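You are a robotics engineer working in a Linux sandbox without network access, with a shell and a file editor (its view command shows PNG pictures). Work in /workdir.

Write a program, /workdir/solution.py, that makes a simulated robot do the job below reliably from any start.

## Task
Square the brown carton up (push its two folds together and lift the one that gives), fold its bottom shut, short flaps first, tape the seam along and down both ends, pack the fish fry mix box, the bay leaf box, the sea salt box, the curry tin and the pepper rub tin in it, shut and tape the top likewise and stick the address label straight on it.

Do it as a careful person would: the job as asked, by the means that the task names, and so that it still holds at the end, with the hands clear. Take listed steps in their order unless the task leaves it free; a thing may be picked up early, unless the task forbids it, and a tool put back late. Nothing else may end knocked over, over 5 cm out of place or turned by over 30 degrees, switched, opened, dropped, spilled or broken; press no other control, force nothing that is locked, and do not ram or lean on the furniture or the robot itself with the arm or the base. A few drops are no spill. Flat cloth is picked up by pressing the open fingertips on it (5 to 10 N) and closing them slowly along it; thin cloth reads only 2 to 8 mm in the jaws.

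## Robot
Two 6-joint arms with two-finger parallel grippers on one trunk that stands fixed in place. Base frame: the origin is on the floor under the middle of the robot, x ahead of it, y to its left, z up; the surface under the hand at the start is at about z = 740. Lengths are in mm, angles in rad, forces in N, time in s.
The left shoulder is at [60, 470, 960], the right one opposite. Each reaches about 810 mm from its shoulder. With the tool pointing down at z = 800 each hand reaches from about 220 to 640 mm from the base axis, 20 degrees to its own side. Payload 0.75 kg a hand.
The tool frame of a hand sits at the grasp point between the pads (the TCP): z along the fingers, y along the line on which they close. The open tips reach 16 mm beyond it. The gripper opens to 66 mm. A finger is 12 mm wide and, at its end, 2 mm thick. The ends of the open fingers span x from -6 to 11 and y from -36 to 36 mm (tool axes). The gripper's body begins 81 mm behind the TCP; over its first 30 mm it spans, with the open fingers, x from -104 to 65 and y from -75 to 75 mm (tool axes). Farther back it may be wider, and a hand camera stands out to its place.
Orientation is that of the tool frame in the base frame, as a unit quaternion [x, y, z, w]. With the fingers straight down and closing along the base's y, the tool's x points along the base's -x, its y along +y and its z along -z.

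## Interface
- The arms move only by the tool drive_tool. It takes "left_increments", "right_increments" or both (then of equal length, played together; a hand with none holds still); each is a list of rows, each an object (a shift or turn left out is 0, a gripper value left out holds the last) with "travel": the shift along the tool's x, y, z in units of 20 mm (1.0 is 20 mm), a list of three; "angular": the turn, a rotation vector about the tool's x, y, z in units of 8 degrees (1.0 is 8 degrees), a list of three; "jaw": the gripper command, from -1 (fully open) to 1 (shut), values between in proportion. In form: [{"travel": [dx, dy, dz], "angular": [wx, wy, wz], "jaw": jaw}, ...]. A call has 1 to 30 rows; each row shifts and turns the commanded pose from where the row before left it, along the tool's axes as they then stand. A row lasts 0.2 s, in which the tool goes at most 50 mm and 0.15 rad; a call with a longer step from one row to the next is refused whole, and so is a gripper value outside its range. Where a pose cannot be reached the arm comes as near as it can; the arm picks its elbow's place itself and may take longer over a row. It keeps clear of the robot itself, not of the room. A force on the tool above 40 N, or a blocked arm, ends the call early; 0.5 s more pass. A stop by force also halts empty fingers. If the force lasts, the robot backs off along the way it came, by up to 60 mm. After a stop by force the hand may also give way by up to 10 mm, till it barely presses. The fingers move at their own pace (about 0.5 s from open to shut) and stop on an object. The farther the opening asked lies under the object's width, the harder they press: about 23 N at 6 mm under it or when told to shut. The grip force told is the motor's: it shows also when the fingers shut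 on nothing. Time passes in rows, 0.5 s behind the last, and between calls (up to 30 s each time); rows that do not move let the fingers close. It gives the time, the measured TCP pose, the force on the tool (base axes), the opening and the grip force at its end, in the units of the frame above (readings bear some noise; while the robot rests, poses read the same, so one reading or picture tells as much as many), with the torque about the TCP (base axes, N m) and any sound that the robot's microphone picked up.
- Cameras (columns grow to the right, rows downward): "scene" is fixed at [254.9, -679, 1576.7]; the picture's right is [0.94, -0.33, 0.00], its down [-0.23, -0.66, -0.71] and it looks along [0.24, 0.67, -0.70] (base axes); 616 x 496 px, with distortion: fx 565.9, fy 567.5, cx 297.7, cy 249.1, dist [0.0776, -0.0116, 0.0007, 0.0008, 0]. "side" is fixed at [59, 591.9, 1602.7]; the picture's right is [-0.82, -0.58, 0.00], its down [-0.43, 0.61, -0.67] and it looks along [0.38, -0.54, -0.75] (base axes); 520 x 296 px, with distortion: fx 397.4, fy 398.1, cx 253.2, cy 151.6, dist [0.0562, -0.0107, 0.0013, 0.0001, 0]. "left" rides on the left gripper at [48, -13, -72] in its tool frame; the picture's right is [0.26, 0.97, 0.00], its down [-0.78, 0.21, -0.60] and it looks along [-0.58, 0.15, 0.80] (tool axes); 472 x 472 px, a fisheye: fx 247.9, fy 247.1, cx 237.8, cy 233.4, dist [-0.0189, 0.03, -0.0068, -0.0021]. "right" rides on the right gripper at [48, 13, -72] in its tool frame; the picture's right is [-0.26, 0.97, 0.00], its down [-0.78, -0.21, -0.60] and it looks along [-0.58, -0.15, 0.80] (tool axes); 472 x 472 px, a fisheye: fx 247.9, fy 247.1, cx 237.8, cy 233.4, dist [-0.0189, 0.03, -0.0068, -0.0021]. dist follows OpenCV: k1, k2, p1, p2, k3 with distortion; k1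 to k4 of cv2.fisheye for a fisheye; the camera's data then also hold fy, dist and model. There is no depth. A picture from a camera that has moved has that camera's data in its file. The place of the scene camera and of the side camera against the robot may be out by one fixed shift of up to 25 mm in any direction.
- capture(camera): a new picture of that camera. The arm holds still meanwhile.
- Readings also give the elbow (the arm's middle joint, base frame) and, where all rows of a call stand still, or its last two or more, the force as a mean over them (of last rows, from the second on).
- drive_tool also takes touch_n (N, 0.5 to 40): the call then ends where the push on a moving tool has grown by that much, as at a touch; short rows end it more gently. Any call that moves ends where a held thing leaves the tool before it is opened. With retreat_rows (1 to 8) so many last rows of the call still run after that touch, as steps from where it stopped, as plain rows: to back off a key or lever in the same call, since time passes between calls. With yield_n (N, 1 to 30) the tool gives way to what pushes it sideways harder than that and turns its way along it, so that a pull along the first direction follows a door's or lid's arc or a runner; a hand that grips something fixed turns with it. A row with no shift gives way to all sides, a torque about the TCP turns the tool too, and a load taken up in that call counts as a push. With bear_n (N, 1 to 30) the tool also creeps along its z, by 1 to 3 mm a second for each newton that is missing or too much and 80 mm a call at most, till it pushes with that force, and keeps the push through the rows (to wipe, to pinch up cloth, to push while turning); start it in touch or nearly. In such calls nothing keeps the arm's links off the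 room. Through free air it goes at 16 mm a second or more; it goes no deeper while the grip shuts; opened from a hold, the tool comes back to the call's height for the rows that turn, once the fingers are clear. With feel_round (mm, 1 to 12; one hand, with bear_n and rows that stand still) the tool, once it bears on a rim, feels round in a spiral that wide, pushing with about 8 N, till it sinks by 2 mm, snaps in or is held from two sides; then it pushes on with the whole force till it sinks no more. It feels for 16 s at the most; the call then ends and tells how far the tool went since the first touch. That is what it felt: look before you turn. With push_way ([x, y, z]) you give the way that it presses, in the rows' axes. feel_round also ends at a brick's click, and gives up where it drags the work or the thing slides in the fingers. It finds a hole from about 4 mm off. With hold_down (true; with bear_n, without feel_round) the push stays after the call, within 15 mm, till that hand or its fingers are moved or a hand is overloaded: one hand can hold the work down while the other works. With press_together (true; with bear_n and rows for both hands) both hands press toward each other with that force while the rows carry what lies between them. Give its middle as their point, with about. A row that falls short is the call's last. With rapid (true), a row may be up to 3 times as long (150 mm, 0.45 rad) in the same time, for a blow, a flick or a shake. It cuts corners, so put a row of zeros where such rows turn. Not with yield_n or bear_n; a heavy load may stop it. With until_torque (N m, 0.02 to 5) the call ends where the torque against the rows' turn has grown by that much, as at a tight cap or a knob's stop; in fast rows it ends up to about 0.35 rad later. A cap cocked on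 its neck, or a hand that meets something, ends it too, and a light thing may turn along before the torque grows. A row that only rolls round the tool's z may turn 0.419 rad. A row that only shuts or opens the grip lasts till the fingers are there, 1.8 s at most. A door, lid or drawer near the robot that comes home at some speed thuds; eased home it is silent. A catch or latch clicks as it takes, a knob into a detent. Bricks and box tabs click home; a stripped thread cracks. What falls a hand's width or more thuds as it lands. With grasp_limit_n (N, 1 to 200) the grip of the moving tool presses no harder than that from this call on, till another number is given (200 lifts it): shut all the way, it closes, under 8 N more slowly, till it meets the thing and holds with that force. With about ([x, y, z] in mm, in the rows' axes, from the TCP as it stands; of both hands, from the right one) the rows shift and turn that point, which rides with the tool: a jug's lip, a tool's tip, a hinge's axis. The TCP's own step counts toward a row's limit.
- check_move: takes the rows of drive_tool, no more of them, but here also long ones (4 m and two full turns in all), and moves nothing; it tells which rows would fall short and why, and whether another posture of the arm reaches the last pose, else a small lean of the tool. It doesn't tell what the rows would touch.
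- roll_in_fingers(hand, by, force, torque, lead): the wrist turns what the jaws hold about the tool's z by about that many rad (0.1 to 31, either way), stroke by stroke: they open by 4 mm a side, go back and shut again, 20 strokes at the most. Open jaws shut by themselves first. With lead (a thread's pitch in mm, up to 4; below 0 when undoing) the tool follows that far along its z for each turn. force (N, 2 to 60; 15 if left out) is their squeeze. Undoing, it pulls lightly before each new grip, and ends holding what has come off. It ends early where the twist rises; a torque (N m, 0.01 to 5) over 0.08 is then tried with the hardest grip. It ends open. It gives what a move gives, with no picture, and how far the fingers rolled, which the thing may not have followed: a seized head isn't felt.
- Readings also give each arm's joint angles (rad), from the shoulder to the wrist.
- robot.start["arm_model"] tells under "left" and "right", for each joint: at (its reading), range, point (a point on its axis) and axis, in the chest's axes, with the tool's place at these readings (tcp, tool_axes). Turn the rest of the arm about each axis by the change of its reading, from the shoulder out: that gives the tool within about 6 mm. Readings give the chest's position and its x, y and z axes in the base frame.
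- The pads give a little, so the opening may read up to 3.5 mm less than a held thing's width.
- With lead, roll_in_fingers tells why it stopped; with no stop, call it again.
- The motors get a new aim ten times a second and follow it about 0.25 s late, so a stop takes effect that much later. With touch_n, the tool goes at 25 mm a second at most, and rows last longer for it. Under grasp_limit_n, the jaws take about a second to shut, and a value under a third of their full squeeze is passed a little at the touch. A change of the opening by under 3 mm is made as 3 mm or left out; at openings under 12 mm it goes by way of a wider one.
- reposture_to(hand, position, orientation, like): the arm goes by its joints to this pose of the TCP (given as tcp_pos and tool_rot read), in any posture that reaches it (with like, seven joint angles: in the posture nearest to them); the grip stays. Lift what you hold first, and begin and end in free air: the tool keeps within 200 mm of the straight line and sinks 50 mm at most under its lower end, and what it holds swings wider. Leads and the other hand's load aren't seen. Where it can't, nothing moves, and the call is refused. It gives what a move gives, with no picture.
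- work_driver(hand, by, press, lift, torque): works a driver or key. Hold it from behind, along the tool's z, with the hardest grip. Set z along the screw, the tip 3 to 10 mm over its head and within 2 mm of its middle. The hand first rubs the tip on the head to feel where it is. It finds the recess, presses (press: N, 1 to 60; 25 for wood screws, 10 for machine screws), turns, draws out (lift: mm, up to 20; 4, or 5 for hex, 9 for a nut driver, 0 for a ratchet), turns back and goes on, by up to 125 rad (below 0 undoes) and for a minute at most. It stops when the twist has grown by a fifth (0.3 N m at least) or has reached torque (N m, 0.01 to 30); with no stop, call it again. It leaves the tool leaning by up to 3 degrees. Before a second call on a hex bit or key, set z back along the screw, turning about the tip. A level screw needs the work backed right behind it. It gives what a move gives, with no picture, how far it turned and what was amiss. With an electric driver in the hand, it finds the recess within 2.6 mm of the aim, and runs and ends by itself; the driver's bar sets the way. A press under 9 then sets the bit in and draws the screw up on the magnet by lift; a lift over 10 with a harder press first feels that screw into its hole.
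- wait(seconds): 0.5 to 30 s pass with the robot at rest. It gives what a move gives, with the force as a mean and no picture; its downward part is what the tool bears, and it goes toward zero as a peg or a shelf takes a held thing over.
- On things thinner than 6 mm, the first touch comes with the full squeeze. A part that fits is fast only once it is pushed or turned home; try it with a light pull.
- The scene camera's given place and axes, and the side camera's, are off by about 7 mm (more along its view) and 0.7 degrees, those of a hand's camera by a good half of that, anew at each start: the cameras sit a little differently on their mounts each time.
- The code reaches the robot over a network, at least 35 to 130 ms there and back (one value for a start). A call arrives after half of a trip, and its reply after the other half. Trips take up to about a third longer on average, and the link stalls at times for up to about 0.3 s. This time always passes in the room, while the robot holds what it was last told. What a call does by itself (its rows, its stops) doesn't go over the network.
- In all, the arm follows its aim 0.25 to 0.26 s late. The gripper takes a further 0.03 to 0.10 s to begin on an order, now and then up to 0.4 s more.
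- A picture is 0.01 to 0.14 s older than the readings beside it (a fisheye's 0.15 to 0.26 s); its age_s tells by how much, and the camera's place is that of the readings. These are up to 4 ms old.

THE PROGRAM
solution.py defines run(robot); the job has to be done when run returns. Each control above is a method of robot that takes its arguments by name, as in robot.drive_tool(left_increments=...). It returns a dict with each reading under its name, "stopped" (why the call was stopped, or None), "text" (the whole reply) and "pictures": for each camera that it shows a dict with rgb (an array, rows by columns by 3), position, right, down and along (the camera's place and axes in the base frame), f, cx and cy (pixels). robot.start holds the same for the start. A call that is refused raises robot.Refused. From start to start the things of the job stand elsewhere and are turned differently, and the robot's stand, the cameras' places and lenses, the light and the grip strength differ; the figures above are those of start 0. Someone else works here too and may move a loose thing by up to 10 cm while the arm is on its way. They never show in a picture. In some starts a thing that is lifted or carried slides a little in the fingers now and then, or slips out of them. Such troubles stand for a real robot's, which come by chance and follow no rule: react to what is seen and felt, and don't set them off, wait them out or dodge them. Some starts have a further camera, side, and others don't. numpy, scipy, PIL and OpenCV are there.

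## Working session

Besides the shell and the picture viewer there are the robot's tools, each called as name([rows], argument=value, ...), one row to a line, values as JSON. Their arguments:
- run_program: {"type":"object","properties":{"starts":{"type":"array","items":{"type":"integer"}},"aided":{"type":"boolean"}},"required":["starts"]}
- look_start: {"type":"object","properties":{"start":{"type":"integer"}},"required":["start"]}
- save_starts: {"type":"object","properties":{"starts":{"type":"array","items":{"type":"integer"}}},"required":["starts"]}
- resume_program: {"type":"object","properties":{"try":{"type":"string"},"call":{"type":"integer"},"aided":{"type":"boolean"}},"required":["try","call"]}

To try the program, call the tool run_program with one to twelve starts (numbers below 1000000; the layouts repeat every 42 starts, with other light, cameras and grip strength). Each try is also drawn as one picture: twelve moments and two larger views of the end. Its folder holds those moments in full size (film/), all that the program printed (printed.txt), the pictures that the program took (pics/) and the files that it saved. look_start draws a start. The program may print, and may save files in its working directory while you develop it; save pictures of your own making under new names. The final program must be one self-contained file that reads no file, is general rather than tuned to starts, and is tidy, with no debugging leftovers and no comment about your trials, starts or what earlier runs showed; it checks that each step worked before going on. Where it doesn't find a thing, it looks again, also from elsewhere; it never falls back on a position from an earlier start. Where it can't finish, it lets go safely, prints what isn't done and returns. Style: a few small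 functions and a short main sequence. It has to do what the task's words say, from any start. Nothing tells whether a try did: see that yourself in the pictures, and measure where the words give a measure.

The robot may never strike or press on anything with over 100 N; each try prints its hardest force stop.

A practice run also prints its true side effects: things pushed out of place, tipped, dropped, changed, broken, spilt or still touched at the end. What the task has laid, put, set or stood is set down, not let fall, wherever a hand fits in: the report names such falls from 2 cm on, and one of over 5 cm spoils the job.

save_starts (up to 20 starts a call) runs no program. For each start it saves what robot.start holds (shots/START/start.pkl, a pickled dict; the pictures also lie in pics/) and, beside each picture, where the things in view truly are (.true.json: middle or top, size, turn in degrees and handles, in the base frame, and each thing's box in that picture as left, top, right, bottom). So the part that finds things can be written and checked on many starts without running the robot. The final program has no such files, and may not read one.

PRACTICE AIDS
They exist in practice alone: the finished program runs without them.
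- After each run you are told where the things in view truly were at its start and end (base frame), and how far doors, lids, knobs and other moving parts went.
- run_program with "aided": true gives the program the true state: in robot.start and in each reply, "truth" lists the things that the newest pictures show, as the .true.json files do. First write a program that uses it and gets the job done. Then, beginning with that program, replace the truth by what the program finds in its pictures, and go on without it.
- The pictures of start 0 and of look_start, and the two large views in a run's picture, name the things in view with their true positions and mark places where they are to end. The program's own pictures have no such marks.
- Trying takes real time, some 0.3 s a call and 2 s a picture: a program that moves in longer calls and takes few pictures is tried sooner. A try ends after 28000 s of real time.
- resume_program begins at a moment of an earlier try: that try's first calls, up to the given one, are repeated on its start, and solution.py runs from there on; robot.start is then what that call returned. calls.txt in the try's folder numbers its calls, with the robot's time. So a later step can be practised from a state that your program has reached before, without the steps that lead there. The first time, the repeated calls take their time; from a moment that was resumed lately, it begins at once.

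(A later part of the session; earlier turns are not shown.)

```bash
cd /workdir && ls -la . src exp tools && wc -l src/*.py
```

```text
.:
total 388
drwxr-xr-x 10 agent agent   4096 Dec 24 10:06 .
drwxr-xr-x 22 root  root    4096 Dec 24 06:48 ..
drwxr-xr-x  2 agent agent   4096 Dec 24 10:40 exp
-rw-r--r--  1 agent agent 148110 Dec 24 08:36 layouts.pkl
-rw-r--r--  1 agent agent 148194 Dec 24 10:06 layouts2.pkl
drwxr-xr-x  2 agent agent   4096 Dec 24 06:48 pics
drwxr-xr-x 60 agent agent   4096 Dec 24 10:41 runs
drwxr-xr-x 44 agent agent   4096 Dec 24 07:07 shots
-rw-r--r--  1 agent agent  41368 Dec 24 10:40 solution.py
drwxr-xr-x  2 agent agent   4096 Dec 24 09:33 src
drwxr-xr-x  3 agent agent   4096 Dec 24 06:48 start0
drwxr-xr-x  2 agent agent   4096 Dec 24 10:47 tools
drwxr-xr-x  2 agent agent   4096 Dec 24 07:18 v

exp:
total 220
drwxr-xr-x  2 agent agent 4096 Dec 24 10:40 .
drwxr-xr-x 10 agent agent 4096 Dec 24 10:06 ..
-rw-r--r--  1 agent agent  641 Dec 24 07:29 fing.py
-rw-r--r--  1 agent agent 1630 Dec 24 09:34 fl1.py
-rw-r--r--  1 agent agent 1539 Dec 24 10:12 fl10.py
-rw-r--r--  1 agent agent 1610 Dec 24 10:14 fl11.py
-rw-r--r--  1 agent agent 1103 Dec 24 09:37 fl2.py
-rw-r--r--  1 agent agent  644 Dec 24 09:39 fl3.py
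-rw-r--r--  1 agent agent 1068 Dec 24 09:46 fl4.py
-rw-r--r--  1 agent agent  880 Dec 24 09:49 fl5.py
-rw-r--r--  1 agent agent  792 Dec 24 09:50 fl6.py
-rw-r--r--  1 agent agent 1397 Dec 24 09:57 fl7.py
-rw-r--r--  1 agent agent 1365 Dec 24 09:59 fl8.py
-rw-r--r--  1 agent agent 2112 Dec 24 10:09 fl9.py
-rw-r--r--  1 agent agent 1519 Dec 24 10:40 gr1.py
-rw-r--r--  1 agent agent  414 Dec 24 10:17 gt.py
-rw-r--r--  1 agent agent  971 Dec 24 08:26 gun1.py
-rw-r--r--  1 agent agent  933 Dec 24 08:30 gun2.py
-rw-r--r--  1 agent agent  896 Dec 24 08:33 gun3.py
-rw-r--r--  1 agent agent 1585 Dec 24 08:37 gun4.py
-rw-r--r--  1 agent agent  939 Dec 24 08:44 gun5.py
-rw-r--r--  1 agent agent 1154 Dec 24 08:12 keep.py
-rw-r--r--  1 agent agent 1148 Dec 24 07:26 sq1.py
-rw-r--r--  1 agent agent 1441 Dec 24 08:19 sq10.py
-rw-r--r--  1 agent agent  961 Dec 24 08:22 sq11.py
-rw-r--r--  1 agent agent 1659 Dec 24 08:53 sq12.py
-rw-r--r--  1 agent agent 2408 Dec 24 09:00 sq13.py
-rw-r--r--  1 agent agent 1370 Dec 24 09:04 sq14.py
-rw-r--r--  1 agent agent 1688 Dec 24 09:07 sq15.py
-rw-r--r--  1 agent agent 1691 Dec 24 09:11 sq16.py
-rw-r--r--  1 agent agent 1715 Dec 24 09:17 sq17.py
-rw-r--r--  1 agent agent 2136 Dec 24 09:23 sq18.py
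-rw-r--r--  1 agent agent 2166 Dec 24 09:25 sq19.py
-rw-r--r--  1 agent agent  999 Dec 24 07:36 sq2.py
-rw-r--r--  1 agent agent 1411 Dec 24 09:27 sq20.py
-rw-r--r--  1 agent agent 2207 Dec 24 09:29 sq21.py
-rw-r--r--  1 agent agent  415 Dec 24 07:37 sq3.py
-rw-r--r--  1 agent agent 1650 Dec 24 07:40 sq4.py
-rw-r--r--  1 agent agent 1586 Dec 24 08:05 sq5.py
-rw-r--r--  1 agent agent 1354 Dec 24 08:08 sq6.py
-rw-r--r--  1 agent agent 1383 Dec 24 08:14 sq7.py
-rw-r--r--  1 agent agent 1755 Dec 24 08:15 sq8.py
-rw-r--r--  1 agent agent 1149 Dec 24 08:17 sq9.py
-rw-r--r--  1 agent agent 1046 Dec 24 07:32 touch.py
-rw-r--r--  1 agent agent 1347 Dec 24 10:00 tp1.py
-rw-r--r--  1 agent agent 1988 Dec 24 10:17 tp2.py
-rw-r--r--  1 agent agent 1168 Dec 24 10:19 tp3.py
-rw-r--r--  1 agent agent 1106 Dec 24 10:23 tp4.py
-rw-r--r--  1 agent agent 1505 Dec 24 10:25 tp5.py
-rw-r--r--  1 agent agent  969 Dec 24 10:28 tp6.py
-rw-r--r--  1 agent agent 1319 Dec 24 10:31 tp7.py
-rw-r--r--  1 agent agent 1333 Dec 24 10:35 tp8.py
-rw-r--r--  1 agent agent 1350 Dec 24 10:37 tp9.py
-rw-r--r--  1 agent agent 1081 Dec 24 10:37 tph.py
-rw-r--r--  1 agent agent 2773 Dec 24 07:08 x0.py

src:
total 56
drwxr-xr-x  2 agent agent 4096 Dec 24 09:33 .
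drwxr-xr-x 10 agent agent 4096 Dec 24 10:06 ..
-rw-r--r--  1 agent agent 1951 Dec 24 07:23 00_geometry.py
-rw-r--r--  1 agent agent 9214 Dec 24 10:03 10_arm.py
-rw-r--r--  1 agent agent 3163 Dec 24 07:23 20_vision.py
-rw-r--r--  1 agent agent 7000 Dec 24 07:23 30_calibrate.py
-rw-r--r--  1 agent agent 1427 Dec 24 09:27 40_square.py
-rw-r--r--  1 agent agent 3422 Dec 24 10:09 45_flaps.py
-rw-r--r--  1 agent agent 1004 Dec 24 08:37 50_gun.py
-rw-r--r--  1 agent agent 4129 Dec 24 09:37 dev.py

tools:
total 68
drwxr-xr-x  2 agent agent 4096 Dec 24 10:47 .
drwxr-xr-x 10 agent agent 4096 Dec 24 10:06 ..
-rw-r--r--  1 agent agent  565 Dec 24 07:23 build.py
-rw-r--r--  1 agent agent 1971 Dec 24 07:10 cam.py
-rw-r--r--  1 agent agent 1941 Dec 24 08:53 clear.py
-rwxr-xr-x  1 agent agent  780 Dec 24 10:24 crop.py
-rw-r--r--  1 agent agent 1928 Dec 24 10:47 gunsearch.py
-rw-r--r--  1 agent agent 1415 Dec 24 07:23 idan.py
-rw-r--r--  1 agent agent 3866 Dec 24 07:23 idfit.py
-rw-r--r--  1 agent agent 2170 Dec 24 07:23 idmodel.py
-rw-r--r--  1 agent agent 1800 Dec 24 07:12 kin.py
-rwxr-xr-x  1 agent agent  269 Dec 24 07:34 last.sh
-rw-r--r--  1 agent agent 1312 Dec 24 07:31 lib.py
-rw-r--r--  1 agent agent  989 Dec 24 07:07 mont.py
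-rwxr-xr-x  1 agent agent  248 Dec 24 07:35 pics.sh
-rw-r--r--  1 agent agent  698 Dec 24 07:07 tab.py
-rw-r--r--  1 agent agent  754 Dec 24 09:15 tops.py
   86 src/00_geometry.py
  193 src/10_arm.py
   65 src/20_vision.py
  133 src/30_calibrate.py
   37 src/40_square.py
   79 src/45_flaps.py
   23 src/50_gun.py
   66 src/dev.py
  682 total
```

```bash
cd /workdir && cat src/00_geometry.py src/10_arm.py
```

```text
"""Set up, pack, tape and label a carton with two arms."""
import cv2
import numpy as np
from scipy.ndimage import map_coordinates
from scipy.optimize import least_squares
from scipy.spatial.transform import Rotation

X, Y, Z = np.eye(3)
DEG = np.pi / 180
TABLE = 740.0


class Failed(Exception):
    """A step did not work and cannot be put right."""


# ---------------------------------------------------------------- geometry

def unit(v):
    return np.asarray(v, float) / np.linalg.norm(v)


def rot(vector):
    return cv2.Rodrigues(np.array(vector, float))[0]


def rotvec(R):
    return Rotation.from_matrix(R[:3, :3]).as_rotvec()


def pose(p=(0, 0, 0), R=np.eye(3)):
    T = np.eye(4)
    T[:3, :3], T[:3, 3] = R, p
    return T


def shift(x=0.0, y=0.0, z=0.0):
    return pose((x, y, z))


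def turn(axis, angle, about=(0, 0, 0)):
    R = rot(np.asarray(axis, float) * angle)
    return pose(about - R @ about, R)


def inv(T):
    return pose(-T[:3, :3].T @ T[:3, 3], T[:3, :3].T)


def apply(T, points):
    return np.asarray(points, float) @ T[:3, :3].T + T[:3, 3]


def placed(x, y, yaw, z=TABLE):
    return pose((x, y, z), rot(Z * yaw))


def yaw_of(T):
    return np.arctan2(T[1, 0], T[0, 0])


def wrap(angle, period=2 * np.pi):
    return (angle + period / 2) % period - period / 2


def tool(p, along, closing, point=(0, 0, 0)):
    """Tool pose with the fingers `along`, closing along `closing` and the tool's `point` at p."""
    z = unit(along)
    y = unit(closing - z * (z @ closing))
    R = np.column_stack([np.cross(y, z), y, z])
    return pose(p - R @ point, R)


def between(A, B, t):
    R = A[:3, :3] @ rot(rotvec(inv(A) @ B) * t)
    return pose(A[:3, 3] + t * (B - A)[:3, 3], R)


def gap(A, B):
    """Distance and angle between two poses."""
    return np.linalg.norm((A - B)[:3, 3]), np.linalg.norm(rotvec(inv(A) @ B))


def skew(v):
    return np.array([[0, -v[2], v[1]], [v[2], 0, -v[0]], [-v[1], v[0], 0]])


# ---------------------------------------------------------------- arms

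LOW = np.array([-3.054, -1.815, 0.035, -3.054, -1.833, -3.054])
HIGH = np.array([3.054, 1.222, 3.107, 3.054, 2.199, 3.054])
UPPER_ARM, ELBOW_SET, FOREARM, HAND = np.hypot(60, 300), np.arctan2(60, 300), 300.0, 199.7
REST = np.array([0.6, 0.4, 1.6, 0.0, 1.2, 0.0])
STIFFNESS = np.array([72, 130, 200, 41, 60, 20]) * 1000.0
# Spread of the calibration terms: joint zeros, joint scales, droop, base shift and tilt, camera shift and tilt.
SPREAD = np.r_[np.array([0.6, 0.6, 0.6, 2, 2, 2]) * DEG, [0.5 * DEG] * 6, [0.2 * DEG] * 4,
               [3.0] * 3, [0.3 * DEG] * 3, 2.5, 2.5, 6.0, [0.4 * DEG] * 3]


class Arm:
    """One arm: kinematics, its calibration and the pose that it was last told."""

    def __init__(self, name, side, reply):
        self.name, self.side = name, side
        self.shoulder = np.array([60.0, 470.0 * side, 960.0])
        self.terms = np.zeros(len(SPREAD))
        self.update(reply)
        self.aim = self.read

    def update(self, reply):
        def value(key):
            return np.array(reply[f"{self.name}_{key}"], float)
        self.read = pose(value("tcp_pos"), Rotation.from_quat(value("tool_rot")).as_matrix())
        self.q = np.delete(value("joint angles"), 2)
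        self.force, self.opening = value("contact_force"), float(value("opening"))

    def chain(self, q):
        """Tool pose, and a point and the axis of each joint."""
        R, points, axes = np.eye(3), [self.shoulder], []
        links = ((0, 0, 0), (60, 0, 300), (0, 0, FOREARM), (0, 0, 0), (0, 0, 0), (0, 0, HAND))
        roll = -self.side * Z
        for angle, axis, link in zip(q, (roll, Y, Y, roll, Y, roll), links):
            axes.append(R @ axis)
            R = R @ rot(axis * angle)
            points.append(points[-1] + R @ link)
        return pose(points[-1], R), np.array(points[:-1]), np.array(axes)

    def solve(self, T, flipped=False):
        """Joint angles for a tool pose, or None beyond the arm's reach."""
        w = T[:3, 3] - HAND * T[:3, 2] - self.shoulder
        c = (w @ w - UPPER_ARM ** 2 - FOREARM ** 2) / (2 * UPPER_ARM * FOREARM)
        if abs(c) > 1:
            return None
        yaw, bend, s = np.arctan2(w[1], w[0]), np.arccos(c), -1 if flipped else 1
        lean = np.arctan2(np.hypot(w[0], w[1]), w[2]) - np.arctan2(FOREARM * np.sin(bend), UPPER_ARM + FOREARM * c)
        M = (rot(Z * yaw) @ rot(Y * (lean + bend))).T @ T[:3, :3]
        return np.array([-self.side * yaw, lean - ELBOW_SET, bend + ELBOW_SET,
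                         -self.side * np.arctan2(s * M[1, 2], s * M[0, 2]), s * np.arccos(np.clip(M[2, 2], -1, 1)),
                         -self.side * np.arctan2(s * M[2, 1], -s * M[2, 0])])

    def slack(self, T):
        """How far (rad) a pose stays from joint limits, full stretch and a straight wrist."""
        q = self.solve(T)
        if q is None:
            return -1.0
        return min((q - LOW).min(), (HIGH - q).min(), q[2] - 0.4, q[4] - 0.2)

    def basis(self, q):
        """Effect of each calibration term on the tool (shift at the TCP, turn), without the camera's terms."""
        T, points, axes = self.chain(q)
        J = np.vstack([np.cross(axes, T[:3, 3] - points).T, axes.T])
        masses = ((0.8, 0.3 * points[1] + 0.7 * points[2], 2), (0.75, (points[2] + points[3]) / 2, 4),
                  (0.85, apply(T, (-8, 0, -115)), 6))
        load = np.array([sum(np.cross(p - points[j], -0.00981 * m * Z) @ axes[j] for m, p, n in masses if j < n)
                         for j in range(6)])
        base = np.block([[np.eye(3), -skew(T[:3, 3] - self.shoulder)], [np.zeros((3, 3)), np.eye(3)]])
        return np.hstack([J, J * (q - REST), (J * load)[:, 1:5], base])

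    def corrected(self, read, q):
        """True tool pose for a pose that the motors read."""
        error = self.basis(q) @ self.terms[:-6]
        return pose(read[:3, 3] + error[:3], rot(error[3:]) @ read[:3, :3])

    def as_read(self, T):
        """Pose that the motors read when the tool truly is at T."""
        read = T
        for _ in range(2):
            q = self.solve(read)
            if q is None:
                raise Failed(f"the {self.name} arm cannot reach {np.round(T[:3, 3])}")
            error = self.basis(q) @ self.terms[:-6]
            read = pose(T[:3, 3] - error[:3], rot(-error[3:]) @ T[:3, :3])
        return read

    def pressing(self, T, force):
        """Goal at which the soft joints make the tool, held back at T, push with `force`."""
        q = self.solve(T)
        if q is None:
            return T
        _, points, axes = self.chain(q)
        J = np.cross(axes, T[:3, 3] - points)
        bend = J @ force / STIFFNESS
        return pose(T[:3, 3] + bend @ J, rot(bend @ axes) @ T[:3, :3])

    @property
    def pose(self):
        return self.corrected(self.read, self.q)

    @property
    def goal(self):
        """True pose that belongs to the commanded one."""
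        return self.corrected(self.aim, self.q)


def jaw_for(opening):
    return float(np.clip(1 - opening / 33.0, -1, 1))


class Rig:
    """The robot: moves in true poses of the base frame, and takes pictures."""

    def __init__(self, robot):
        self.robot, self.reply = robot, robot.start
        self.left, self.right = Arm("left", 1, robot.start), Arm("right", -1, robot.start)
        self.arms = (self.left, self.right)
        self.fixed = {name: np.eye(4) for name in ("scene", "side") if name in robot.start["pictures"]}

    def note(self, reply):
        self.reply = reply
        for arm in self.arms:
            arm.update(reply)
        return reply["stopped"]

    def play(self, aims, openings=None, **options):
        """Send one commanded pose per row for each arm in `aims`. Returns why it stopped, if it did."""
        for first in range(0, len(next(iter(aims.values()))), 30):
            rows = {}
            for arm, path in aims.items():
                rows[arm.name + "_increments"] = part = []
                for T in path[first:first + 30]:
                    step, arm.aim = inv(arm.aim) @ T, T
                    part.append({"travel": list(step[:3, 3] / 20), "angular": list(rotvec(step) / (8 * DEG))})
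                if openings and arm in openings:
                    part[0]["jaw"] = jaw_for(openings[arm])
            stopped = self.note(self.robot.drive_tool(**rows, **options))
            if "out of reach" in self.reply["text"]:
                stopped = stopped or "out of reach"
            if stopped:
                for arm in aims if stopped == "out of reach" else self.arms:
                    arm.aim = arm.read
                return stopped
        return None

    def move(self, ways, speed=150, openings=None, **options):
        """Go straight through the waypoints of each arm (equally many), at `speed` mm/s at most."""
        ways = {arm: [arm.aim] + [arm.as_read(T) for T in (way if isinstance(way, list) else [way])]
                for arm, way in ways.items()}
        aims = {arm: [] for arm in ways}
        for k in range(1, len(next(iter(ways.values())))):
            gaps = np.max([gap(way[k - 1], way[k]) for way in ways.values()], axis=0)
            count = int(np.ceil(max(gaps[0] / (0.2 * speed), gaps[1] / min(0.14, speed / 900), 1e-3)))
            for arm, way in ways.items():
                aims[arm] += [between(way[k - 1], way[k], (i + 1) / count) for i in range(count)]
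        return self.play(aims, openings, **options)

    def swing(self, goals, openings=None):
        """Go to a pose of each arm evenly by its joints."""
        ends = {arm: (arm.solve(arm.aim), arm.solve(arm.as_read(T))) for arm, T in goals.items()}
        count = 2
        while True:
            aims = {arm: [arm.chain(a + (b - a) * t)[0] for t in np.linspace(0, 1, count + 1)]
                    for arm, (a, b) in ends.items()}
            worst = np.max([gap(A, B) for path in aims.values() for A, B in zip(path, path[1:])], axis=0)
            need = max(worst[0] / 42, worst[1] / 0.14)
            if need <= 1:
                return self.play({arm: path[1:] for arm, path in aims.items()}, openings)
            count = int(count * need) + 1

    def settle(self, goals, within=1.2):
        """Take out what friction and droop leave between the tools and their goals."""
        for _ in range(4):
            aims = {}
            for arm, T in goals.items():
                off, angle = gap(arm.pose, T)
                if off > within or angle > 0.8 * DEG:
                    step = inv(arm.pose) @ T
                    aims[arm] = [arm.aim @ between(np.eye(4), step, min(0.9, 30 / off, 0.12 / angle))]
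            if not aims or self.play(aims):
                return

    def grip(self, openings, **options):
        return self.play({arm: [arm.aim] * 3 for arm in openings}, openings, **options)

    def look(self, camera):
        """A new picture of a fixed camera (by name) or of an arm's camera."""
        name = camera if isinstance(camera, str) else camera.name
        view = View(self.robot.capture(camera=name)["pictures"][name])
        return view.moved(self.fixed[name] @ view.T) if name in self.fixed else view.on(camera)
```

```bash
cd /workdir && cat src/20_vision.py src/30_calibrate.py src/40_square.py src/45_flaps.py src/50_gun.py
```

```text
# ---------------------------------------------------------------- pictures

class View:
    """A picture with its camera."""

    def __init__(self, picture):
        self.rgb = np.asarray(picture["rgb"])
        axes = np.column_stack([picture[key] for key in ("right", "down", "along")])
        self.T = pose(picture["position"], Rotation.from_matrix(axes).as_matrix())
        self.focal = np.array([picture["f"], picture.get("fy", picture["f"])], float)
        self.centre = np.array([picture["cx"], picture["cy"]], float)
        self.dist = np.array(picture.get("dist", np.zeros(5)), float)
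        self.fisheye = picture.get("model") == "fisheye"

    def moved(self, T):
        view = object.__new__(View)
        view.__dict__.update(self.__dict__, T=T)
        return view

    def on(self, arm):
        """The same picture with its camera where the arm's calibration puts it."""
        self.given, self.read, self.q, self.opening = self.T, arm.read, arm.q, arm.opening
        return self.recalibrated(arm)

    def recalibrated(self, arm):
        self.tool = arm.corrected(self.read, self.q)
        return self.moved(self.tool @ inv(self.read) @ self.given @ pose(arm.terms[-6:-3], rot(arm.terms[-3:])))

    def project(self, points):
        x, y, z = np.moveaxis((np.asarray(points, float) - self.T[:3, 3]) @ self.T[:3, :3], -1, 0)
        k = self.dist
        if self.fisheye:
            r = np.hypot(x, y) + 1e-9
            t = np.arctan2(r, z)
            scale = np.minimum(t, 1.5) * np.polyval([*k[3::-1], 1], np.minimum(t, 1.2) ** 2) / r
            u, v = x * scale, y * scale
        else:
            x, y = np.clip(x / np.maximum(z, 1), -2, 2), np.clip(y / np.maximum(z, 1), -2, 2)
            r2 = np.minimum(x * x + y * y, 1.5)
            scale = np.polyval([k[4], k[1], k[0], 1], r2)
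            u = x * scale + 2 * k[2] * x * y + k[3] * (r2 + 2 * x * x)
            v = y * scale + 2 * k[3] * x * y + k[2] * (r2 + 2 * y * y)
        return np.stack([u, v], -1) * self.focal + self.centre

    def inside(self, pixels, margin=3):
        ok = ((pixels >= margin) & (pixels < np.array(self.rgb.shape[1::-1]) - margin)).all(-1)
        return ok & (np.linalg.norm(pixels - self.centre, axis=-1) < 252) if self.fisheye else ok

    def rays(self, pixels):
        K = np.array([[self.focal[0], 0, self.centre[0]], [0, self.focal[1], self.centre[1]], [0, 0, 1]])
        undistort = cv2.fisheye.undistortPoints if self.fisheye else cv2.undistortPoints
        flat = undistort(np.array(pixels, float).reshape(-1, 1, 2), K, self.dist).reshape(-1, 2)
        return np.c_[flat, np.ones(len(flat))] @ self.T[:3, :3].T

    def on_level(self, pixels, z):
        rays = self.rays(pixels)
        return self.T[:3, 3] + rays * ((z - self.T[2, 3]) / rays[:, 2:])

    def sample(self, image, pixels):
        """Values of an image of this view's size at pixels given in an array of two or three dimensions."""
        grid = np.asarray(pixels, np.float32).reshape(len(pixels), -1, 2)
        values = cv2.remap(image, grid[..., 0], grid[..., 1], cv2.INTER_LINEAR)
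        return values.reshape(pixels.shape[:-1] + image.shape[2:])


# ---------------------------------------------------------------- the flat carton and self-calibration

def flat_edges():
    """Points on the flat carton's top face: place, inward direction, and kind (0 rim, 1 slot, 2 crease)."""
    lines = []
    for s in (1, -1):
        lines += [((-110, s * 131.5, 6.9), (42, s * 131.5, 12.7), -s * Y, 0),
                  ((58, s * 135.5, 13.5), (282, s * 135.5, 13), -s * Y, 0),
                  ((287, s * 55, 12.5), (287, s * 130, 12.5), -X, 0),
                  ((-117, s * 55, 6.5), (-117, s * 125, 6.5), X, 0),
                  ((50, s * 55, 13), (50, s * 125, 13), X, 1),
                  ((-110, s * 46.5, 6.9), (42, s * 46.5, 12.7), Y, 2),
                  ((58, s * 50.5, 13.5), (282, s * 50.5, 13), Y, 2)]
    points = np.vstack([np.linspace(a, b, 14) for a, b, _, _ in lines])
    return points, np.repeat([line[2] for line in lines], 14, 0), np.repeat([line[3] for line in lines], 14)


def profiles(view, image, points, inward, along, reach):
    """An image sampled across edges: the profiles, their offsets, and the pixels with their normals."""
    pixels = view.project(points)
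    tangent = view.project(points + along) - pixels
    tangent /= np.linalg.norm(tangent, axis=1, keepdims=True) + 1e-9
    normal = tangent[:, ::-1] * [-1, 1]
    normal *= np.where((normal * (view.project(points + inward) - pixels)).sum(1) < 0, -1, 1)[:, None]
    offsets = np.arange(-reach - 2, reach + 2.01, 0.25)
    across = pixels[:, None] + offsets[:, None] * normal[:, None]
    values = np.mean([view.sample(image, across + d * tangent[:, None]) for d in range(-2, 3)], axis=0)
    return values, offsets[8:-8], pixels, normal


def gripper_mask(view):
    """Where a picture is dull and grey, as the robot is."""
    rgb = cv2.GaussianBlur(view.rgb, (0, 0), 1).astype(np.float32)
    dull = (rgb[..., 0] - rgb[..., 2] < 12) & (rgb[..., 1] < 150)
    return cv2.dilate(cv2.morphologyEx(dull.astype(np.uint8), cv2.MORPH_OPEN, np.ones((7, 7))), np.ones((9, 9)))


def sight_flat(view, flat, reach):
    """Camera pose relative to the flat carton, with the information matrix of (shift, turn), or None."""
    grey = cv2.GaussianBlur(view.rgb[..., :2].mean(-1).astype(np.float32), (0, 0), 0.7)
    hidden, (points, inward, kind) = gripper_mask(view), flat_edges()
    start, x = inv(flat) @ view.T, np.zeros(6)

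    def camera(x):
        return view.moved(pose(start[:3, 3] + x[:3], rot(x[3:]) @ start[:3, :3]))

    card = np.median(view.sample(grey, camera(x).project(points + 25 * inward)))
    for reach in [r for r in (26, 22, 18, 12, 8, 4, 2.5, 2.5) if r <= reach]:
        values, offsets, pixels, normal = profiles(camera(x), grey, points, inward, np.cross(inward, Z), reach)
        step = (values[:, 12:-4] - values[:, 4:-12]) * ((values[:, 16:] > 0.75 * card) | (reach <= 4))
        line = (values[:, :-16] + values[:, 16:]) / 2 - values[:, 8:-8]
        score = np.where((kind == 0)[:, None], step, line)
        found = pixels + offsets[score.argmax(1), None] * normal
        ok = (score.max(1) > np.where(kind == 2, 3, 18)) & view.inside(found) & ((kind == 0) | (reach <= 4))
        ok &= view.sample(hidden, found) == 0
        if ok.sum() < 20:
            return None
        fit = least_squares(
            lambda x: np.r_[((camera(x).project(points[ok]) - found[ok]) * normal[ok]).sum(1), x[:3] / 30, x[3:] / 0.1],
            x, loss="cauchy", f_scale=max(0.4, reach / 6), x_scale=[1, 1, 1, 0.003, 0.003, 0.003])
        x = fit.x
    if (abs(fit.fun) < 0.7).sum() < max(70, 0.7 * ok.sum()):
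        return None
    return camera(x).T, fit.jac.T @ fit.jac


def solve_calibration(rig, sights, flat):
    """Fit both arms' terms and the flat carton's place to the sights. Returns the place and each sight's misfit."""
    n = len(SPREAD)
    floor = np.diag([0.7] * 3 + [0.1 * DEG] * 3) ** 2
    for _ in range(4):
        H = np.diag(np.r_[SPREAD, SPREAD, 100, 100, 1] ** -2.0)
        g = -H @ np.r_[rig.left.terms, rig.right.terms, 0, 0, 0]
        misfits = []
        for arm, view, relative, information in sights:
            believed, seen = view.recalibrated(arm).T, flat @ relative
            error = np.r_[(seen - believed)[:3, 3], rotvec(seen @ inv(believed))]
            lever = np.block([[np.eye(3), -skew((believed - view.tool)[:3, 3])], [np.zeros((3, 3)), np.eye(3)]])
            A = np.zeros((6, 2 * n + 3))
            first = rig.arms.index(arm) * n
            A[:, first:first + n] = np.hstack([lever @ arm.basis(view.q), np.kron(np.eye(2), believed[:3, :3])])
            A[:2, -3:-1], A[:, -1] = -np.eye(2), -np.r_[np.cross(Z, (seen - flat)[:3, 3]), Z]
            B = np.kron(np.eye(2), flat[:3, :3])
            W = np.linalg.inv(B @ np.linalg.inv(information) @ B.T * 0.5 + floor)
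            misfits.append(np.sqrt(error @ W @ error / 6))
            H, g = H + A.T @ W @ A, g + A.T @ W @ error
        step = np.linalg.solve(H, g)
        rig.left.terms, rig.right.terms = rig.left.terms + step[:n], rig.right.terms + step[n:2 * n]
        flat = placed(*(flat[:2, 3] + step[-3:-1]), yaw_of(flat) + step[-1])
    return flat, np.array(misfits)


def gaze(eye, target, roll):
    """Tool pose that aims the hand's camera from about `eye` at `target`; at roll 0 the camera is uppermost."""
    along = unit(np.subtract(target, eye))
    return tool(eye, along, np.cross(along, Z)) @ turn(Z, roll) @ turn(Y, 0.5) @ shift(-48, 0, 72)


def calibration_poses(arm, target):
    """Varied poses, high over the table, from which the hand's camera sees the whole flat carton."""
    poses = []
    for x, y, z, roll in ((380, 200, 1130, 0), (330, 330, 1030, -50), (470, 260, 1050, -80), (430, 150, 1150, -130),
                          (300, 220, 1060, 40), (400, 310, 1000, 80), (470, 210, 1100, 120), (340, 150, 1130, 150),
                          (420, 250, 1020, 20), (300, 290, 1120, -20)):
        eye = np.array([x, arm.side * y + 0.5 * target[1], z])
        poses.append(gaze(eye, target, arm.side * roll * DEG))
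    return poses


def calibrate(rig, flat):
    """Find the arms' and cameras' errors from views of the flat carton. Returns the carton's place."""
    sights = []
    middle = apply(flat, (85, 0, 0))
    for k, poses in enumerate(zip(*[calibration_poses(arm, middle) for arm in rig.arms])):
        goals = {arm: T for arm, T in zip(rig.arms, poses) if arm.slack(T) > 0.1}
        if goals:
            rig.swing(goals)
            rig.note(rig.robot.wait(seconds=0.5))
        for arm in goals:
            view = rig.look(arm)
            sight = sight_flat(view, flat, 26 if k < 3 else 12)
            if sight:
                sights.append((arm, view, *sight))
                flat, misfits = solve_calibration(rig, sights, flat)
    print("misfits", np.round(misfits, 1))
    for name in rig.fixed:
        view = rig.look(name)
        sight = sight_flat(view, flat, 22)
        if sight:
            rig.fixed[name] = flat @ sight[0] @ inv(view.T)
    return flat



# ---------------------------------------------------------------- squaring the carton up

LONG, SHORT = 240.0, 170.0
SQUEEZE, WALL_YIELD = 16.0, 220.0


def diagonal(opening):
    """Distance between the two folds when the walls stand open by this angle."""
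    return np.hypot(LONG + SHORT * np.cos(opening), SHORT * np.sin(opening))


def fold_tip(arm):
    """Edge of the outer fingertip, which pushes on a fold."""
    return np.array([4.0, 33.0 * arm.side, 16.0])


def at_fold(frame, arm, a, z, lean):
    """Open hand, leaning outward, with its outer fingertip at (a, 0, z) of a frame."""
    s, c = arm.side * np.sin(lean), np.cos(lean)
    return frame @ tool(np.array([a, 0, z]), (s, 0, -c), -np.array([c, 0, s]), fold_tip(arm))


def between_folds(rig, frame, opening, leans, raised=0.0, force=None):
    """Goals that hold the carton open by its folds, which lie on the frame's x axis."""
    span = diagonal(opening)
    if force is None:
        force = min(SQUEEZE, WALL_YIELD * span / (LONG * SHORT * np.sin(opening)))
    return {arm: arm.pressing(at_fold(frame, arm, -arm.side * (span / 2 + 1), 0, lean * DEG)
                              @ turn(Y, -raised * DEG, fold_tip(arm) + 7 * X), frame[:3, 0] * arm.side * force)
            for arm, lean in zip(rig.arms, leans)}


def fold_span(rig):
    left, right = (apply(arm.pose, fold_tip(arm)) for arm in rig.arms)
    return np.linalg.norm(left - right)


# ---------------------------------------------------------------- flaps
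# Box frame: origin in the middle between the walls, x along the seam toward the left hand, z up.

def heading(azimuth):
    return np.array([np.cos(azimuth), np.sin(azimuth), 0.0])


def fingertips(p, outward, elevation, normal):
    """Hand, camera up, that comes from `outward` at an elevation and touches a face of that normal at p."""
    T = tool(p, -outward * np.cos(elevation) - Z * np.sin(elevation), np.cross(Z, outward))
    return T @ shift(-np.clip(4 - 40 * (T[:3, 0] @ normal), -3, 11), 0, -16)


def on_flap(hinge, out, angle, radius):
    """Point on a flap's outer face, and its normal, when it is folded in by `angle`."""
    normal = out * np.cos(angle) + Z * np.sin(angle)
    return hinge + radius * (Z * np.cos(angle) - out * np.sin(angle)) + 2 * normal, normal


def on_short_flap(box, arm, angle):
    out = arm.side * X
    p, normal = on_flap(122 * out + 46.5 * Z, out, angle, 58)
    return box @ fingertips(p, out, np.interp(angle, [0, 2.4], [40, 72]) * DEG, normal)


def on_long_flap(box, arm, angle):
    out = -arm.side * Y
    p, normal = on_flap(87 * out + 50.5 * Z, out, angle, 68)
    return box @ fingertips(p, arm.side * heading(np.interp(angle, [0, 1], [-10, 5]) * DEG), 30 * DEG, normal)


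def on_end_walls(rig, box, height, room=0.0, force=0.0):
    """Goals for shut fingertips on the two end walls."""
    goals = {}
    for arm in rig.arms:
        normal = arm.side * box[:3, 0]
        outward = unit(normal + 2 * arm.side * Y)
        T = fingertips(apply(box, (arm.side * (124 + room), 0, height)), outward, 25 * DEG, normal)
        goals[arm] = arm.pressing(T, -force * normal)
    return goals


def path(goals):
    """From a list of goals for each arm to a list for each arm."""
    return {arm: [goal[arm] for goal in goals] for arm in goals[0]}


def astride(box, arm, x, y, z, roll, opening, down=0.0):
    """Open hand at its end of the box: one fingertip at (x, y, z) on the short flap, the other outside a long flap."""
    out, slope = arm.side * X, 24 * DEG
    T = tool(np.array([arm.side * x, -arm.side * y, z]), -out * np.cos(slope) - Z * np.sin(slope), np.cross(Z, out))
    return arm.pressing(box @ T @ turn(Z, roll * DEG) @ shift(-4, -1 - opening / 2, -16), -down * Z)


def on_roof(box, arm, x, angle, force):
    """Open hand whose one fingertip pushes its long flap; when that is shut, the other rests on the second flap."""
    p, normal = on_flap(-87 * arm.side * Y + 50.5 * Z, -arm.side * Y, angle * DEG, np.interp(angle, [45, 90], [66, 54]))
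    T = tool(p + x * X, -arm.side * X - 1.2 * Z, arm.side * Y, (-3, -33, 16))
    return arm.pressing(box @ T, -force * box[:3, :3] @ normal)


def on_short(box, arm, x, y, z, down=0.0):
    return arm.pressing(box @ fingertips(np.array([arm.side * x, -arm.side * y, z]), arm.side * X, 35 * DEG, Z), -down * Z)


CORNER = np.array([124.0, -89.0, 0.0])


def on_corners(rig, box, height, room=0.0, force=0.0, slope=20 * DEG):
    """Goals for the open hands astride two opposite upright edges of the box."""
    goals = {}
    for arm in rig.arms:
        out = arm.side * unit(X - Y)
        T = tool(arm.side * CORNER + (room - 33) * out + height * Z, -out * np.cos(slope) - Z * np.sin(slope),
                 np.cross(Z, out), (0, 0, 16))
        goals[arm] = arm.pressing(box @ T, -force * box[:3, :3] @ out)
    return goals


# ---------------------------------------------------------------- the tape gun
# Gun frame: x to the nose, z up along the roller while the gun lies on its side, origin on the table.

ROLLER = np.array([139.5, -47.5, 0.0])
ROLLER_RADIUS = 12.0
GUN_MID = 29.0
GUN_GRIP = tool(np.array([-52, -14, 29.0]), -Z, Y)


def gun_rolled(lying, t, heading):
    """The gun part t of the way from lying to standing on its roller, whose lower rim stays in place."""
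    rim = apply(lying, ROLLER - ROLLER_RADIUS * Y)
    yaw = yaw_of(lying) + (heading - yaw_of(lying)) * t * t
    return (pose(rim, rot(Z * yaw)) @ turn(X, 80 * DEG * t) @ shift(y=ROLLER_RADIUS)
            @ turn(Z, -60 * DEG * t) @ pose(-ROLLER))


def gun_upright(centre, travel, pitch):
    """The gun with its roller's middle at `centre`, to be drawn along `travel`, the handle raised by `pitch`."""
    frame = pose(centre, np.column_stack([-travel, Z, np.cross(-travel, Z)]))
    return frame @ turn(Z, -pitch) @ pose(-ROLLER - GUN_MID * Z)
```

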